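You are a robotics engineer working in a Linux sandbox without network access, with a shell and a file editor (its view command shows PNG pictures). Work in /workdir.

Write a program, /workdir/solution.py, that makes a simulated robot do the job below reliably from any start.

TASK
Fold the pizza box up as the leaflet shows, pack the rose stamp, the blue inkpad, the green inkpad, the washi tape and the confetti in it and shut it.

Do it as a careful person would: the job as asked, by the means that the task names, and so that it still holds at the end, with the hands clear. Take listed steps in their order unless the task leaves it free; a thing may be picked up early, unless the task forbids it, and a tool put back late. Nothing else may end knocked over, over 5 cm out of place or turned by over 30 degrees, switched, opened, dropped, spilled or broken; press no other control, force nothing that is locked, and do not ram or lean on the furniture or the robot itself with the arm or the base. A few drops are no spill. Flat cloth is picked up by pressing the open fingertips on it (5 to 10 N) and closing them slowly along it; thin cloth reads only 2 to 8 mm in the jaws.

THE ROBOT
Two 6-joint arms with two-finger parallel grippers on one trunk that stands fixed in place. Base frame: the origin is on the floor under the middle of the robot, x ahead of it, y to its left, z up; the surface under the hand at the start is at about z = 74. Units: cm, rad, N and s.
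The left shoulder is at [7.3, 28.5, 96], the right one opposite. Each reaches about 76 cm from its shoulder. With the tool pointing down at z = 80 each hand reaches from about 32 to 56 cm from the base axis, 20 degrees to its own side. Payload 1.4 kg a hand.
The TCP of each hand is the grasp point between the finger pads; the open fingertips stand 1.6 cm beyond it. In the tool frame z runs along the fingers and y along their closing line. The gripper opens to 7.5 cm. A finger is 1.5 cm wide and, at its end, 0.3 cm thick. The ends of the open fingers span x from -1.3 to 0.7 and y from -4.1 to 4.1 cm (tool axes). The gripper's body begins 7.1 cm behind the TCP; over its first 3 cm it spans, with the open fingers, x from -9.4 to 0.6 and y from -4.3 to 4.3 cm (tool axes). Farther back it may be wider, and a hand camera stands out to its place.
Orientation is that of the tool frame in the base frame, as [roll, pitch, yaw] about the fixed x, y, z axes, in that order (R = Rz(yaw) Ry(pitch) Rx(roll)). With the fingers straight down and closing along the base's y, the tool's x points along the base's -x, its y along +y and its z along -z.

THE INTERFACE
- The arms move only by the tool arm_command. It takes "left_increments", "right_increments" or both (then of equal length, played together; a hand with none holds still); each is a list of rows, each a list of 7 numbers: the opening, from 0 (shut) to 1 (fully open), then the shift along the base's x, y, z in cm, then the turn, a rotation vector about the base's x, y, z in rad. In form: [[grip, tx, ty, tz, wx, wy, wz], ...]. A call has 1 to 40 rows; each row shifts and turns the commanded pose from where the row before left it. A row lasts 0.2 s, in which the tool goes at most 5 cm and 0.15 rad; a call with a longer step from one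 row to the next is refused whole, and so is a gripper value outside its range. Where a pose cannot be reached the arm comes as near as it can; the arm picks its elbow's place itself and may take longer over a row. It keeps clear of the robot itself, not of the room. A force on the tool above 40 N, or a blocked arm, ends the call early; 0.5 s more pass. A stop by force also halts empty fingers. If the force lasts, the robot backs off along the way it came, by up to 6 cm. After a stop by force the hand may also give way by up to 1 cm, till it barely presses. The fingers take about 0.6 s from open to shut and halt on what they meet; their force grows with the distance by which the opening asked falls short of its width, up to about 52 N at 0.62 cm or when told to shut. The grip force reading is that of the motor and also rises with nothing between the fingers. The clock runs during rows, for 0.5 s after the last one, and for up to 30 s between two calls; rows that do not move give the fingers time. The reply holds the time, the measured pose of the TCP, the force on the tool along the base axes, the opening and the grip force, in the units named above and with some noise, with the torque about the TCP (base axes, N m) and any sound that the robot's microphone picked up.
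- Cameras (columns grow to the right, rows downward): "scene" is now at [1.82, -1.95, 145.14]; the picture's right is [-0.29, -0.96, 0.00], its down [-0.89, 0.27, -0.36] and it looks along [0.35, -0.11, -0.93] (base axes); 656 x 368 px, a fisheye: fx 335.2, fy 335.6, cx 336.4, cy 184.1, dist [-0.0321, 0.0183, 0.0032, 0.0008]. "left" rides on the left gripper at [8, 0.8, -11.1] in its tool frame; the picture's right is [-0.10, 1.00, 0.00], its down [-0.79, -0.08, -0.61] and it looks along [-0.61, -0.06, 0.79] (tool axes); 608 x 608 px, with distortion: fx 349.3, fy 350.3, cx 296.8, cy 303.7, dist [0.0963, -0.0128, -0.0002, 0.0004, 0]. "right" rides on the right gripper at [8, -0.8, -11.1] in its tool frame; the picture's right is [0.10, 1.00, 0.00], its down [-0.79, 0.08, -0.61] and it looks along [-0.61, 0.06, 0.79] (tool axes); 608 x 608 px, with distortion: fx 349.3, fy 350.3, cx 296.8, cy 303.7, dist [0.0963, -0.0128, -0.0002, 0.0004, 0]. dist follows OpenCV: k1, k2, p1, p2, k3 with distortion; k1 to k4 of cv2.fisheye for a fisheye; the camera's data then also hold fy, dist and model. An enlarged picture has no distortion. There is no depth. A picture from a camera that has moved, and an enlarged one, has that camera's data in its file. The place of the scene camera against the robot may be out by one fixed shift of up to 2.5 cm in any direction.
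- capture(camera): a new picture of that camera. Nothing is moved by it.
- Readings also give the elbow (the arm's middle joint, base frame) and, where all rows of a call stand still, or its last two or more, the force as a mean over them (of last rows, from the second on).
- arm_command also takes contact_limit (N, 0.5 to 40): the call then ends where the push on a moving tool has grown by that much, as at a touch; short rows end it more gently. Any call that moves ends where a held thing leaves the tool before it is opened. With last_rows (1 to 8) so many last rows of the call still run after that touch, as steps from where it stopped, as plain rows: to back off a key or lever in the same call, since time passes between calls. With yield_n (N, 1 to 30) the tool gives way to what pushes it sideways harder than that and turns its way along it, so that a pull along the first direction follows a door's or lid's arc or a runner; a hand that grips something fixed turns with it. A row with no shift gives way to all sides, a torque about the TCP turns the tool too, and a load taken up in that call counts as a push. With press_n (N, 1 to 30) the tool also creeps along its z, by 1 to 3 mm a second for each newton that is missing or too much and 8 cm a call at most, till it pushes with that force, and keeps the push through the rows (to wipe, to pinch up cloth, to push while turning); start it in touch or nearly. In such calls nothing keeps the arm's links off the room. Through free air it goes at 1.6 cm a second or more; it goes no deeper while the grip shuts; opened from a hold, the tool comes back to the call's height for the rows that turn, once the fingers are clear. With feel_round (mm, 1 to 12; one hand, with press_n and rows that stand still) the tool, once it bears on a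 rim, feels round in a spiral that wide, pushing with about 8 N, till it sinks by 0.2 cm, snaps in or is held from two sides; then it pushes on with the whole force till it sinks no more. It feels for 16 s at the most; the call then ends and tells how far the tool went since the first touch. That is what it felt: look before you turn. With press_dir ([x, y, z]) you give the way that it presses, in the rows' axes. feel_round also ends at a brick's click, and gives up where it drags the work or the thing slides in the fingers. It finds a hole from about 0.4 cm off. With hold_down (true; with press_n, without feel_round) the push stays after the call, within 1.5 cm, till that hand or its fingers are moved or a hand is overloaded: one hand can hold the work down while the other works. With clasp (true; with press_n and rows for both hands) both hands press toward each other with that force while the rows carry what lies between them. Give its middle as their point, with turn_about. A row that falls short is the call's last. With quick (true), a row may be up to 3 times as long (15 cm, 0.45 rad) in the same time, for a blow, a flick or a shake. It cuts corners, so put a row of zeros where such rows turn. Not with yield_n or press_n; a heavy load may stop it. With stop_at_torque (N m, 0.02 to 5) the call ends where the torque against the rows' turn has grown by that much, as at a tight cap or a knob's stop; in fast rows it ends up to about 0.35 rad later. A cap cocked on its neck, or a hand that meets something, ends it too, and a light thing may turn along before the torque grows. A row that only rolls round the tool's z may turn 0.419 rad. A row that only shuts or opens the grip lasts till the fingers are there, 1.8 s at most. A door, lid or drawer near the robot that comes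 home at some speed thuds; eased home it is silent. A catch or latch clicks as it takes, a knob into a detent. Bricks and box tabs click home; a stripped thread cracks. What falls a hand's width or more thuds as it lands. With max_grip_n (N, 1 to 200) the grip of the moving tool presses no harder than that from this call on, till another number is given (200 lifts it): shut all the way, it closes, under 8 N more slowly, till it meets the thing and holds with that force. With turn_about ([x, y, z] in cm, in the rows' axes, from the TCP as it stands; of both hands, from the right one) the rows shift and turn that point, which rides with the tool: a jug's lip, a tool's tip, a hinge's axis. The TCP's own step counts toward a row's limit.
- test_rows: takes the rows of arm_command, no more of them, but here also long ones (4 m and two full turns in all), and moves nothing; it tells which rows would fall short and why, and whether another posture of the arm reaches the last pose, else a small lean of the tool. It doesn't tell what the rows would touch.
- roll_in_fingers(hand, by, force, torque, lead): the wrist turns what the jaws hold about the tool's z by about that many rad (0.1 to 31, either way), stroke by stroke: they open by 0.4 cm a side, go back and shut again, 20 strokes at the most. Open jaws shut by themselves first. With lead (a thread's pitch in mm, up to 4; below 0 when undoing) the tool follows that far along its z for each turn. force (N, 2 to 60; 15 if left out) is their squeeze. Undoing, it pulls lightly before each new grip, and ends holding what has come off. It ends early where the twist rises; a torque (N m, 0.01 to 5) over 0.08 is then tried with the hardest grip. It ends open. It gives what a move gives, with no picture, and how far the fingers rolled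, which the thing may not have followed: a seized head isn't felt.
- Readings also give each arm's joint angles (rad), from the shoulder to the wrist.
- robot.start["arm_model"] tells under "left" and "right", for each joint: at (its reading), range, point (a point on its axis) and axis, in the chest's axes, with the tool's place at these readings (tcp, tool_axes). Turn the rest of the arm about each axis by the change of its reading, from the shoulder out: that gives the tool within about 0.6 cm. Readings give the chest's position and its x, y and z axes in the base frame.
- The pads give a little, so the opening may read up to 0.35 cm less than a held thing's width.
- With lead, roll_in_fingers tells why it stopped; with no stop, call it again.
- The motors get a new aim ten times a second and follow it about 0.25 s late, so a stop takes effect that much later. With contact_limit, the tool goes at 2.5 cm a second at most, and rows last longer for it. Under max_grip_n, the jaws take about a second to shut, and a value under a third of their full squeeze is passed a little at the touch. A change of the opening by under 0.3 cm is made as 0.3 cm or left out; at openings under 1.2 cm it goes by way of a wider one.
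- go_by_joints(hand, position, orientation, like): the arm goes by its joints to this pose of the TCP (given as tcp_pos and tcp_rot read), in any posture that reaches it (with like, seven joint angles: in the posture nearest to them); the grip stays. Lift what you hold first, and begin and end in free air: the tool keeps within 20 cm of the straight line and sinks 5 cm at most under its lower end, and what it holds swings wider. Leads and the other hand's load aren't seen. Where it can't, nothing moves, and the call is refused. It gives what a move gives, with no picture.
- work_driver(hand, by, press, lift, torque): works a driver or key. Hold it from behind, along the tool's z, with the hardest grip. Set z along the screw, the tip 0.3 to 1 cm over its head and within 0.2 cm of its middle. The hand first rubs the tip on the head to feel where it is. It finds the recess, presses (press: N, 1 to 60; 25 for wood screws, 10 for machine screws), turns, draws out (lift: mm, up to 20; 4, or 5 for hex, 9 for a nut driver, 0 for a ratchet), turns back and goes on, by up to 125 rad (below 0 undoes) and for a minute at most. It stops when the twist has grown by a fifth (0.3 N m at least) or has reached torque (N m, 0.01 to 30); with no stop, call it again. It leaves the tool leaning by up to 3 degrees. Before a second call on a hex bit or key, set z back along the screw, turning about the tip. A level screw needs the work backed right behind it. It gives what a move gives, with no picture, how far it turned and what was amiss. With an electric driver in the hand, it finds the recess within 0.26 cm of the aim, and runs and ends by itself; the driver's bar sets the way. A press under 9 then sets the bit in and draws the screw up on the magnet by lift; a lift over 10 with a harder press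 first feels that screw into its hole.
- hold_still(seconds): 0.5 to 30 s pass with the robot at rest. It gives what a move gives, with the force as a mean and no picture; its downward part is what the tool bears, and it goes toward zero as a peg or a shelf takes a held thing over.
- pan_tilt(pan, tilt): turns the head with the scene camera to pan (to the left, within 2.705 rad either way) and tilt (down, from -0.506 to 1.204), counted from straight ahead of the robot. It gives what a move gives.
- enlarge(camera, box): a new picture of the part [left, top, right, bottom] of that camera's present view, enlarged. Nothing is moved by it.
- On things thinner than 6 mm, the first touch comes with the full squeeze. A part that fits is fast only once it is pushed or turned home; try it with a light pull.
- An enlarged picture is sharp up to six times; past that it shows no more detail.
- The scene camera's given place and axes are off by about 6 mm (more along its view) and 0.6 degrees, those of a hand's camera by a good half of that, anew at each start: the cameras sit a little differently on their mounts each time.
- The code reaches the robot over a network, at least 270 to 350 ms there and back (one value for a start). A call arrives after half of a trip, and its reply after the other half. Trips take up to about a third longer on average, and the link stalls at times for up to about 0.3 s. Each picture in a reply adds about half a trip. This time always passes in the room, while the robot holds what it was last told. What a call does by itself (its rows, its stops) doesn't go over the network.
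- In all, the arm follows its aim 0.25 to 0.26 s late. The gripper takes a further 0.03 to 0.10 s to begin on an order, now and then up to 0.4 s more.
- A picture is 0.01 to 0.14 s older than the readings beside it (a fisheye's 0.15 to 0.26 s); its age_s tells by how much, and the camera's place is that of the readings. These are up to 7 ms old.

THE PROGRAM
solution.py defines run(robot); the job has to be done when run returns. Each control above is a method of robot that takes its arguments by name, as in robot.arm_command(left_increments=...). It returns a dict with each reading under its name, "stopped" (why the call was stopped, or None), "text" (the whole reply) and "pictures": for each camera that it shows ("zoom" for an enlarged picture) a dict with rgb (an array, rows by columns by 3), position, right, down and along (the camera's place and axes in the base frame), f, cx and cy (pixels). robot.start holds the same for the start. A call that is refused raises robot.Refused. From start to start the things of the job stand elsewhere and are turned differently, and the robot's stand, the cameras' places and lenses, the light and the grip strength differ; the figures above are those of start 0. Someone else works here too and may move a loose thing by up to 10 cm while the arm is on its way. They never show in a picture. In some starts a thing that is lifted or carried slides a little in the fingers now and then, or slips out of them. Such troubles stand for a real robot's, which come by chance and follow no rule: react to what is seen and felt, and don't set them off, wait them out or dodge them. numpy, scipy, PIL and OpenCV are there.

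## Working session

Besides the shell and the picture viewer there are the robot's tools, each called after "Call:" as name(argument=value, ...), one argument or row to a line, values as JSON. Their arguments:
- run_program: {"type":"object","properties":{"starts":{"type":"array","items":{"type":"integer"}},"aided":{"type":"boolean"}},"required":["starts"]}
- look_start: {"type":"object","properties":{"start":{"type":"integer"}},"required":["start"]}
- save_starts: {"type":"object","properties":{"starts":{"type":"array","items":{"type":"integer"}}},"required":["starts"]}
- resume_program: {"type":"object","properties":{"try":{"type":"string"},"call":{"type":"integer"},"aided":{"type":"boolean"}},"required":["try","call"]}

Start 0 reads:
time: 0.0
left_tcp_pos: [27.43, 1.36, 95.27]
left_tcp_rot: [-3.14, 0.011, 3.14]
left_contact_force: [-0.9, -0.6, 0.2]
left_torque: [-0.02, -0.01, 0.01]
left_finger_gap: 7.51
left_finger_force: 0.1
left_joint angles: [0.84, 0.436, 0.0, 1.396, 1.3, 1.578, 0.838]
left_elbow: [14.82, 20.19, 119.91]
right_tcp_pos: [25.23, -30.18, 102.32]
right_tcp_rot: [3.135, 0.002, -3.133]
right_contact_force: [0.8, -0.6, -0.1]
right_torque: [-0.02, -0.03, 0.0]
right_finger_gap: 7.51
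right_finger_force: 0.1
right_joint angles: [-0.012, -0.126, 0.0, 1.772, 1.494, 1.562, -0.019]
right_elbow: [4.68, -30.01, 122.2]
chest position: [-0.0, 0.01, 96.01]
chest axes: [[1.0, 0.0004, 0.0], [-0.0004, 1.0, 0.0], [0.0, 0.0, 1.0]]
head pan, tilt: [-0.295, 1.201]
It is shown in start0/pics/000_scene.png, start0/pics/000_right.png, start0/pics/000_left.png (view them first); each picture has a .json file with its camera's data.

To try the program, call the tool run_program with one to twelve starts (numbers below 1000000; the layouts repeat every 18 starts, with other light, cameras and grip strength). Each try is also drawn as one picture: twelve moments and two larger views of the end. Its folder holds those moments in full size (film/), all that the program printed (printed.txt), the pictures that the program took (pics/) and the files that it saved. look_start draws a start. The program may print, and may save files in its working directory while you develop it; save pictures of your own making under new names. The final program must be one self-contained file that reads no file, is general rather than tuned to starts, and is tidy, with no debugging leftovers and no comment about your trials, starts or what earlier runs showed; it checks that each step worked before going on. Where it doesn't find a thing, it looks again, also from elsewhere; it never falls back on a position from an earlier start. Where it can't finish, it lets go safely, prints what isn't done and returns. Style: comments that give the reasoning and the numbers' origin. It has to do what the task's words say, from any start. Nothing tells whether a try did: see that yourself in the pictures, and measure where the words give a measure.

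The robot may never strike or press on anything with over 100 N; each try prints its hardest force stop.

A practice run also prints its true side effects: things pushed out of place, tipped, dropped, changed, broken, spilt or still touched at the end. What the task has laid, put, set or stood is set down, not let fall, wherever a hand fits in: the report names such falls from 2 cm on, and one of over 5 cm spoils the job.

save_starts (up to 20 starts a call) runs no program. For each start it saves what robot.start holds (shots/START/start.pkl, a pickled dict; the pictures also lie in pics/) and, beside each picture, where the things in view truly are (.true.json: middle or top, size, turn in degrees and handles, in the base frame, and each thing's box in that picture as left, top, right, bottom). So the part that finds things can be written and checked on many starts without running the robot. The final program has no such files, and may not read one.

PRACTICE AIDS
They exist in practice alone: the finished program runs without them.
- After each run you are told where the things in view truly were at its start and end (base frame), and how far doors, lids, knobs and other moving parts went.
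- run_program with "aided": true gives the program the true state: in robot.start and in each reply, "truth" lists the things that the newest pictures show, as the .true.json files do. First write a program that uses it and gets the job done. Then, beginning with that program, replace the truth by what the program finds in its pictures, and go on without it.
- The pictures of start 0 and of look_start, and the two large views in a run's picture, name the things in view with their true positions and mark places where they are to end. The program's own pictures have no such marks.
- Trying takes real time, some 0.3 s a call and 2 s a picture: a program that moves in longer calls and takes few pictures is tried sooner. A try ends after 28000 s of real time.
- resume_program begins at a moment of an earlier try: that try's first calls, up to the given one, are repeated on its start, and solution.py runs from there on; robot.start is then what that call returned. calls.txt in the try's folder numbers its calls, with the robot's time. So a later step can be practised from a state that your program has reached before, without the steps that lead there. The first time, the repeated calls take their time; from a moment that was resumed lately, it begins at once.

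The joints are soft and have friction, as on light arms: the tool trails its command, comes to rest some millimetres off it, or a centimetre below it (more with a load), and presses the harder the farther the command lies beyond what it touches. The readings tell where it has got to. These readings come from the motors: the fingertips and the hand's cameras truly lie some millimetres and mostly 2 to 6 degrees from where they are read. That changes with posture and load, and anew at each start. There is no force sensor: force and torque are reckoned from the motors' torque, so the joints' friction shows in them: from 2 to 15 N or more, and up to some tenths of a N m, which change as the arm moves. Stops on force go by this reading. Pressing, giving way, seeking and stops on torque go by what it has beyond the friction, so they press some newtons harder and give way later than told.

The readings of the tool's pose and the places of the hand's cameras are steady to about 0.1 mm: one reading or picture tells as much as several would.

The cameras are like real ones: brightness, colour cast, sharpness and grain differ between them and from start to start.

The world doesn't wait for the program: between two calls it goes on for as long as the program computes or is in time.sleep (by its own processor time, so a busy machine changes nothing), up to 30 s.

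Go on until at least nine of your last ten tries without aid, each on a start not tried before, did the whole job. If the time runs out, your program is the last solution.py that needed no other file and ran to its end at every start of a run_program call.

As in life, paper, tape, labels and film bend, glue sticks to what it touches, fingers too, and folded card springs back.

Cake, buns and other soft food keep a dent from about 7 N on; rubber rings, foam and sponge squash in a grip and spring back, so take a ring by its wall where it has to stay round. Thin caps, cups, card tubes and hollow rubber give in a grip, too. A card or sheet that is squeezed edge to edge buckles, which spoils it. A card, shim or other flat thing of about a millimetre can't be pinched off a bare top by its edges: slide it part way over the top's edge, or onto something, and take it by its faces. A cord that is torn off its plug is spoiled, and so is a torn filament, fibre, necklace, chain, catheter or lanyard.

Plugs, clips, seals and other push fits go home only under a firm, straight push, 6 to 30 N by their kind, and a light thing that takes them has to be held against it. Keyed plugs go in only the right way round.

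```bash
cd /workdir && ls -laR . | head -50 && cat start0/pics/*.json && nproc && free -g && python3 -c "import cv2, scipy, numpy; print(cv2.__version__, scipy.__version__, numpy.__version__)"; pip list 2>/dev/null
```

```text
.:
total 16
drwxr-xr-x  4 agent agent 4096 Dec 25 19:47 .
drwxr-xr-x 22 root  root  4096 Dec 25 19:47 ..
drwxr-xr-x  2 agent agent 4096 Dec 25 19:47 pics
drwxr-xr-x  3 agent agent 4096 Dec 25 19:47 start0

./pics:
total 8
drwxr-xr-x 2 agent agent 4096 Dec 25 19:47 .
drwxr-xr-x 4 agent agent 4096 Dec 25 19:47 ..

./start0:
total 12
drwxr-xr-x 3 agent agent 4096 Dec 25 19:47 .
drwxr-xr-x 4 agent agent 4096 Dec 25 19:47 ..
drwxr-xr-x 2 agent agent 4096 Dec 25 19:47 pics

./start0/pics:
total 1420
drwxr-xr-x 2 agent agent   4096 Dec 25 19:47 .
drwxr-xr-x 3 agent agent   4096 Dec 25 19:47 ..
-rw-r--r-- 1 agent agent    269 Jan  1  1970 000_left.json
-rw-r--r-- 1 agent agent 529462 Jan  1  1970 000_left.png
-rw-r--r-- 1 agent agent    275 Jan  1  1970 000_right.json
-rw-r--r-- 1 agent agent 527996 Jan  1  1970 000_right.png
-rw-r--r-- 1 agent agent    271 Jan  1  1970 000_scene.json
-rw-r--r-- 1 agent agent 369671 Jan  1  1970 000_scene.png
{"position": [19.27, 2.29, 106.3], "right": [0.1, 0.995, -0.001], "down": [0.7811, -0.0779, 0.6195], "along": [0.6163, -0.0627, -0.785], "f": 349.3, "cx": 296.8, "cy": 303.7, "fy": 350.3, "dist": [0.0963, -0.0128, -0.0002, 0.0004, 0], "model": "radial", "age_s": 0.041}{"position": [17.33, -31.14, 113.42], "right": [-0.1056, 0.9944, 0.0084], "down": [0.786, 0.0783, 0.6132], "along": [0.6092, 0.0714, -0.7898], "f": 349.3, "cx": 296.8, "cy": 303.7, "fy": 350.3, "dist": [0.0963, -0.0128, -0.0002, 0.0004, 0], "model": "radial", "age_s": 0.029}{"position": [1.82, -1.95, 145.14], "right": [-0.2905, -0.9569, 0.0], "down": [-0.8919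, 0.2707, -0.3624], "along": [0.3467, -0.1053, -0.932], "f": 335.2, "cx": 336.4, "cy": 184.1, "fy": 335.6, "dist": [-0.0321, 0.0183, 0.0032, 0.0008], "model": "fisheye", "age_s": 0.215}2
               total        used        free      shared  buff/cache   available
Mem:               3           0           3           0           0           3
Swap:              0           0           0
4.12.0 1.16.1 2.3.5
```

View /workdir/start0/pics/000_scene.png

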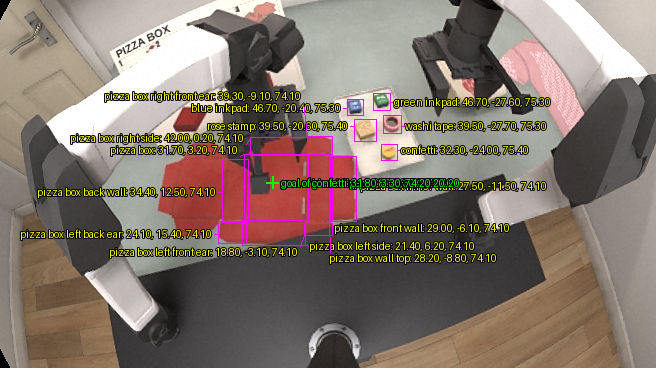

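View /workdir/start0/pics/000_right.png

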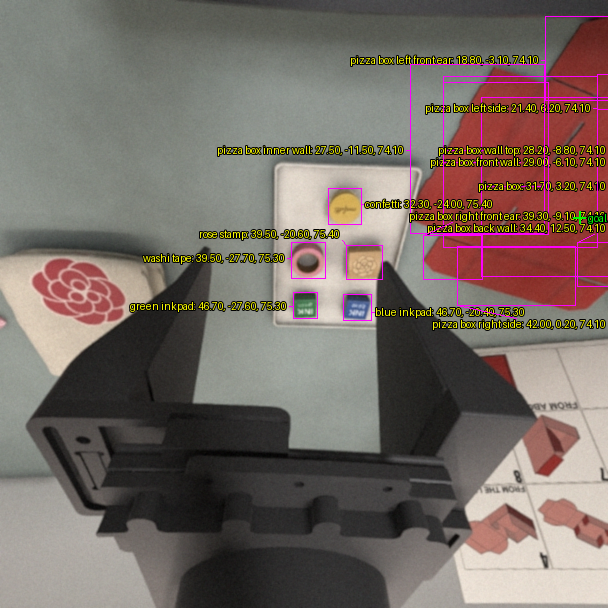

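View /workdir/start0/pics/000_left.png

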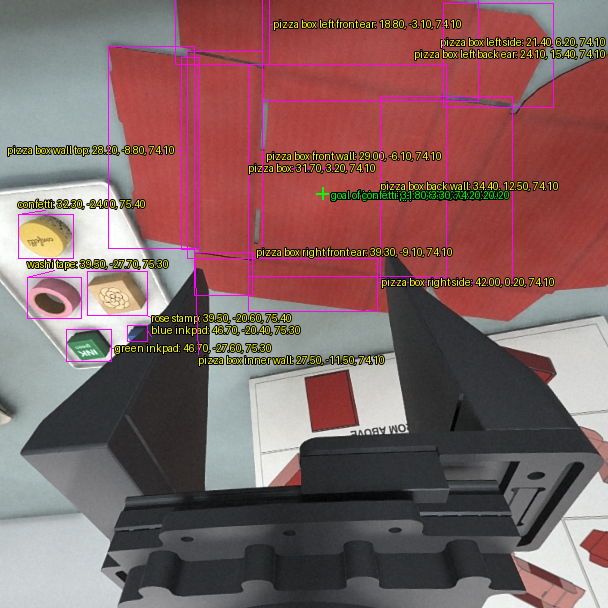

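Call:
save_starts(
  starts=[0,1,2,3,4,5,6,7,8,9,10,11,12,13,14,15,16,17],
)

```text
shots/0: start.pkl, pics/000_scene.true.json, pics/000_right.true.json, pics/000_left.true.json
shots/1: start.pkl, pics/000_scene.true.json, pics/000_right.true.json, pics/000_left.true.json
shots/2: start.pkl, pics/000_scene.true.json, pics/000_right.true.json, pics/000_left.true.json
shots/3: start.pkl, pics/000_scene.true.json, pics/000_right.true.json, pics/000_left.true.json
shots/4: start.pkl, pics/000_scene.true.json, pics/000_right.true.json, pics/000_left.true.json
shots/5: start.pkl, pics/000_scene.true.json, pics/000_right.true.json, pics/000_left.true.json
shots/6: start.pkl, pics/000_scene.true.json, pics/000_right.true.json, pics/000_left.true.json
shots/7: start.pkl, pics/000_scene.true.json, pics/000_right.true.json, pics/000_left.true.json
shots/8: start.pkl, pics/000_scene.true.json, pics/000_right.true.json, pics/000_left.true.json
shots/9: start.pkl, pics/000_scene.true.json, pics/000_right.true.json, pics/000_left.true.json
shots/10: start.pkl, pics/000_scene.true.json, pics/000_right.true.json, pics/000_left.true.json
shots/11: start.pkl, pics/000_scene.true.json, pics/000_right.true.json, pics/000_left.true.json
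shots/12: start.pkl, pics/000_scene.true.json, pics/000_right.true.json, pics/000_left.true.json
shots/13: start.pkl, pics/000_scene.true.json, pics/000_right.true.json, pics/000_left.true.json
shots/14: start.pkl, pics/000_scene.true.json, pics/000_right.true.json, pics/000_left.true.json
shots/15: start.pkl, pics/000_scene.true.json, pics/000_right.true.json, pics/000_left.true.json
shots/16: start.pkl, pics/000_scene.true.json, pics/000_right.true.json, pics/000_left.true.json
shots/17: start.pkl, pics/000_scene.true.json, pics/000_right.true.json, pics/000_left.true.json
```

```bash
cd /workdir && ls -R shots/0 && cat shots/0/pics/000_scene.true.json && python3 -c "
import pickle
d=pickle.load(open('shots/0/start.pkl','rb'))
for k,v in d.items():
    if k=='pictures':
        for c,p in v.items():
            print(c,{a:(b if a!='rgb' else b.shape) for a,b in p.items()})
    else: print(k,':',v)
"
```

```text
shots/0:
pics
start.pkl

shots/0/pics:
000_left.json
000_left.png
000_left.true.json
000_right.json
000_right.png
000_right.true.json
000_scene.json
000_scene.png
000_scene.true.json
{"time_s": 0.0, "things": [{"name": "pizza box", "centre": [31.7, 3.2, 74.1], "size": [16.2, 14.1, 0.2], "yaw": -16.0, "tilt": 0, "foot_top_z": [74.0, 74.2], "box": [244, 154, 308, 223]}, {"name": "rose stamp", "centre": [39.5, -20.6, 75.4], "size": [4.0, 4.0, 2.0], "yaw": -85.0, "tilt": 0, "foot_top_z": [74.4, 76.4], "box": [354, 119, 376, 141]}, {"name": "pizza box inside", "top": [31.8, 3.3, 74.2], "size": [13.6, 10.6], "yaw": -16.0}, {"name": "blue inkpad", "centre": [46.7, -20.4, 75.3], "size": [3.2, 3.2, 1.9], "yaw": -94.0, "tilt": 0, "foot_top_z": [74.4, 76.3], "box": [347, 99, 363, 115]}, {"name": "green inkpad", "centre": [46.7, -27.6, 75.3], "size": [3.2, 3.2, 1.9], "yaw":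 -86.0, "tilt": 0, "foot_top_z": [74.4, 76.3], "box": [373, 93, 390, 110]}, {"name": "washi tape", "centre": [39.5, -27.7, 75.3], "size": [4.2, 4.2, 1.8], "yaw": -90.0, "tilt": 0, "foot_top_z": [74.4, 76.2], "box": [383, 115, 401, 133]}, {"name": "confetti", "centre": [32.3, -24.0, 75.4], "size": [3.6, 3.6, 2.0], "yaw": -90.0, "tilt": 0, "foot_top_z": [74.4, 76.4], "box": [381, 144, 397, 160]}, {"name": "pizza box front wall", "centre": [29.0, -6.1, 74.1], "moves": "turns", "axis": [-0.96, 0.28, 0.0], "pivot": [29.8, -3.6, 74.1], "now": -0.0, "shut_open": [90.0, 0.0], "box": [307, 154, 330, 223]}, {"name": "pizza box left side", "centre": [21.4, 6.2, 74.1], "moves": "turns", "axis": [0.28, 0.96, 0.0], "pivot": [23.9, 5.5, 74.1], "now": -0.0, "shut_open": [90.0, 0.0], "box": [242, 220, 305, 245]}, {"name": "pizza box left front ear", "centre": [18.8, -3.1, 74.1], "handles": [[19.1, -5.6, 74.1]], "moves": "turns", "axis": [-0.96, 0.28, 0.0], "pivot": [19.5, -0.3, 74.1], "now": -0.0, "shut_open": [90.0, 0.0], "box": [304, 223, 332, 235]}, {"name": "pizza box wall top", "centre": [28.2, -8.8, 74.1], "moves": "turns", "axis": [-0.96, 0.28, 0.0], "pivot": [28.3, -8.5, 74.1], "now": -0.0, "shut_open": [90.0, 0.0], "box": [329, 156, 332, 221]}, {"name": "pizza box inner wall", "centre": [27.5, -11.5, 74.1], "handles": [[27.0, -13.2, 74.1]], "moves": "turns", "axis": [-0.96, 0.28, 0.0], "pivot": [28.2, -9.1, 74.1], "now": -0.0, "shut_open": [90.0, 0.0], "box": [332, 156, 356, 221]}, {"name": "pizza box back wall", "centre": [34.4, 12.5, 74.1], "moves": "turns", "axis": [0.96, -0.28, 0.0], "pivot": [33.7, 10.0, 74.1], "now": -0.0, "shut_open": [90.0, 0.0], "box": [222, 159, 248, 222]}, {"name": "pizza box left back ear", "centre": [24.1, 15.4, 74.1], "handles": [[25.7, 17.2, 74.1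]], "moves": "turns", "axis": [0.96, -0.28, 0.0], "pivot": [23.3, 12.7, 74.1], "now": 0.0, "shut_open": [90.0, 0.0], "box": [218, 221, 246, 243]}, {"name": "pizza box right side", "centre": [42.0, 0.2, 74.1], "moves": "turns", "axis": [-0.28, -0.96, 0.0], "pivot": [39.5, 0.9, 74.1], "now": -0.0, "shut_open": [90.0, 0.0], "box": [250, 137, 307, 155]}, {"name": "pizza box right front ear", "centre": [39.3, -9.1, 74.1], "handles": [[38.3, -11.2, 74.1]], "moves": "turns", "axis": [-0.96, 0.28, 0.0], "pivot": [40.2, -6.3, 74.1], "now": -0.0, "shut_open": [90.0, 0.0], "box": [307, 136, 332, 154]}]}stopped : None
text : time: 0.0
left_tcp_pos: [27.43, 1.36, 95.27]
left_tcp_rot: [-3.14, 0.011, 3.14]
left_contact_force: [-0.9, -0.6, 0.2]
left_torque: [-0.02, -0.01, 0.01]
left_finger_gap: 7.51
left_finger_force: 0.1
left_joint angles: [0.84, 0.436, 0.0, 1.396, 1.3, 1.578, 0.838]
left_elbow: [14.82, 20.19, 119.91]
right_tcp_pos: [25.23, -30.18, 102.32]
right_tcp_rot: [3.135, 0.002, -3.133]
right_contact_force: [0.8, -0.6, -0.1]
right_torque: [-0.02, -0.03, 0.0]
right_finger_gap: 7.51
right_finger_force: 0.1
right_joint angles: [-0.012, -0.126, 0.0, 1.772, 1.494, 1.562, -0.019]
right_elbow: [4.68, -30.01, 122.2]
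chest position: [-0.0, 0.01, 96.01]
chest axes: [[1.0, 0.0004, 0.0], [-0.0004, 1.0, 0.0], [0.0, 0.0, 1.0]]
head pan, tilt: [-0.295, 1.201]
time : 0.0
left_tcp_pos : [27.43, 1.36, 95.27]
left_tcp_rot : [-3.14, 0.011, 3.14]
left_contact_force : [-0.9, -0.6, 0.2]
left_torque : [-0.02, -0.01, 0.01]
left_finger_gap : 7.51
left_finger_force : 0.1
left_joint angles : [0.84, 0.436, 0.0, 1.396, 1.3, 1.578, 0.838]
left_elbow : [14.82, 20.19, 119.91]
right_tcp_pos : [25.23, -30.18, 102.32]
right_tcp_rot : [3.135, 0.002, -3.133]
right_contact_force : [0.8, -0.6, -0.1]
right_torque : [-0.02, -0.03, 0.0]
right_finger_gap : 7.51
right_finger_force : 0.1
right_joint angles : [-0.012, -0.126, 0.0, 1.772, 1.494, 1.562, -0.019]
right_elbow : [4.68, -30.01, 122.2]
chest position : [-0.0, 0.01, 96.01]
chest axes : [[1.0, 0.0004, 0.0], [-0.0004, 1.0, 0.0], [0.0, 0.0, 1.0]]
head pan, tilt : [-0.295, 1.201]
scene {'position': array([  1.82,  -1.95, 145.14]), 'right': array([-0.2905, -0.9569,  0.    ]), 'down': array([-0.8919,  0.2707, -0.3624]), 'along': array([ 0.3467, -0.1053, -0.932 ]), 'f': 335.2, 'cx': 336.4, 'cy': 184.1, 'fy': 335.6, 'dist': array([-0.0321,  0.0183,  0.0032,  0.0008]), 'model': 'fisheye', 'age_s': 0.215, 'rgb': (368, 656, 3)}
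right {'position': array([ 17.33, -31.14, 113.42]), 'right': array([-0.1056,  0.9944,  0.0084]), 'down': array([0.786 , 0.0783, 0.6132]), 'along': array([ 0.6092,  0.0714, -0.7898]), 'f': 349.3, 'cx': 296.8, 'cy': 303.7, 'fy': 350.3, 'dist': array([ 0.0963, -0.0128, -0.0002,  0.0004,  0.    ]), 'model': 'radial', 'age_s': 0.029, 'rgb': (608, 608, 3)}
left {'position': array([ 19.27,   2.29, 106.3 ]), 'right': array([ 0.1  ,  0.995, -0.001]), 'down': array([ 0.7811, -0.0779,  0.6195]), 'along': array([ 0.6163, -0.0627, -0.785 ]), 'f': 349.3, 'cx': 296.8, 'cy': 303.7, 'fy': 350.3, 'dist': array([ 0.0963, -0.0128, -0.0002,  0.0004,  0.    ]), 'model': 'radial', 'age_s': 0.041, 'rgb': (608, 608, 3)}
arm_model : {'left': {'at': [0.8402, 0.43668, 0.0, 1.39679, 1.2994, 1.57725, 0.83741], 'range': [[-2.58309, 3.01942], [-1.53589, 2.05949], [0.0, 0.0], [0.03491, 3.05433], [-1.53589, 1.53589], [0.03491, 3.10669], [-2.05949, 2.05949]], 'point': [[6.0, 30.0, -4.09], [7.33, 28.51, 0.0], [7.33, 28.51, 0.0], [14.78, 20.19, 23.92], [31.61, 1.41, 23.35], [34.29, -1.58, 15.99], [31.69, 1.36, 12.42]], 'axis': [[0.0, 0.0, -1.0], [0.7448, 0.6673, 0.0], [0.0, 0.0, 0.0], [0.7448, 0.6673, 0.0], [0.7448, 0.6673, 0.0], [0.6673, -0.7448, 0.0086], [-0.0105, 0.0021, 0.9999]], 'slides': [False, False, False, False, False, False, False], 'tcp': [27.43, 1.34, -0.72], 'tool_axes': [[-0.9999, 0.0029, -0.0105], [0.0029, 1.0, -0.002], [0.0105, -0.0021, -0.9999]]}, 'right': {'at': [-0.01204, -0.12531, 0.0, 1.77099, 1.49453, 1.56294, -0.01972], 'range': [[-2.58309, 3.01942], [-1.53589, 2.05949], [0.0, 0.0], [0.03491, 3.05433], [-1.53589, 1.53589], [0.03491, 3.10669], [-2.05949, 2.05949]], 'point': [[6.0, -30.0, -4.09], [8.0, -30.02, 0.0], [8.0, -30.02, 0.0], [4.7, -29.98, 26.19], [29.58, -30.28, 30.35], [33.54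, -30.33, 22.95], [29.59, -30.26, 19.42]], 'axis': [[0.0, 0.0, 1.0], [0.0121, 0.9999, 0.0], [0.0, 0.0, 0.0], [0.0121, 0.9999, 0.0], [0.0121, 0.9999, 0.0], [-0.9999, 0.0121, -0.0016], [0.0016, 0.0078, -1.0]], 'slides': [False, False, False, False, False, False, False], 'tcp': [25.22, -30.19, 6.31], 'tool_axes': [[-1.0, -0.0076, -0.0017], [-0.0077, 0.9999, 0.0078], [0.0016, 0.0078, -1.0]]}}
```

```bash
cd /workdir && mkdir -p w && python3 -c "
import cv2, numpy as np
for part in range(2):
    ims=[cv2.imread(f'shots/{i}/pics/000_scene.png') for i in range(part*9,part*9+9)]
    for i,im in enumerate(ims): cv2.putText(im,str(i+part*9),(10,30),0,1,(0,255,255),2)
    cv2.imwrite(f'w/m{part}.png',np.vstack([np.hstack(ims[r*3:r*3+3]) for r in range(3)]))
"
```

```text
(no output)
```

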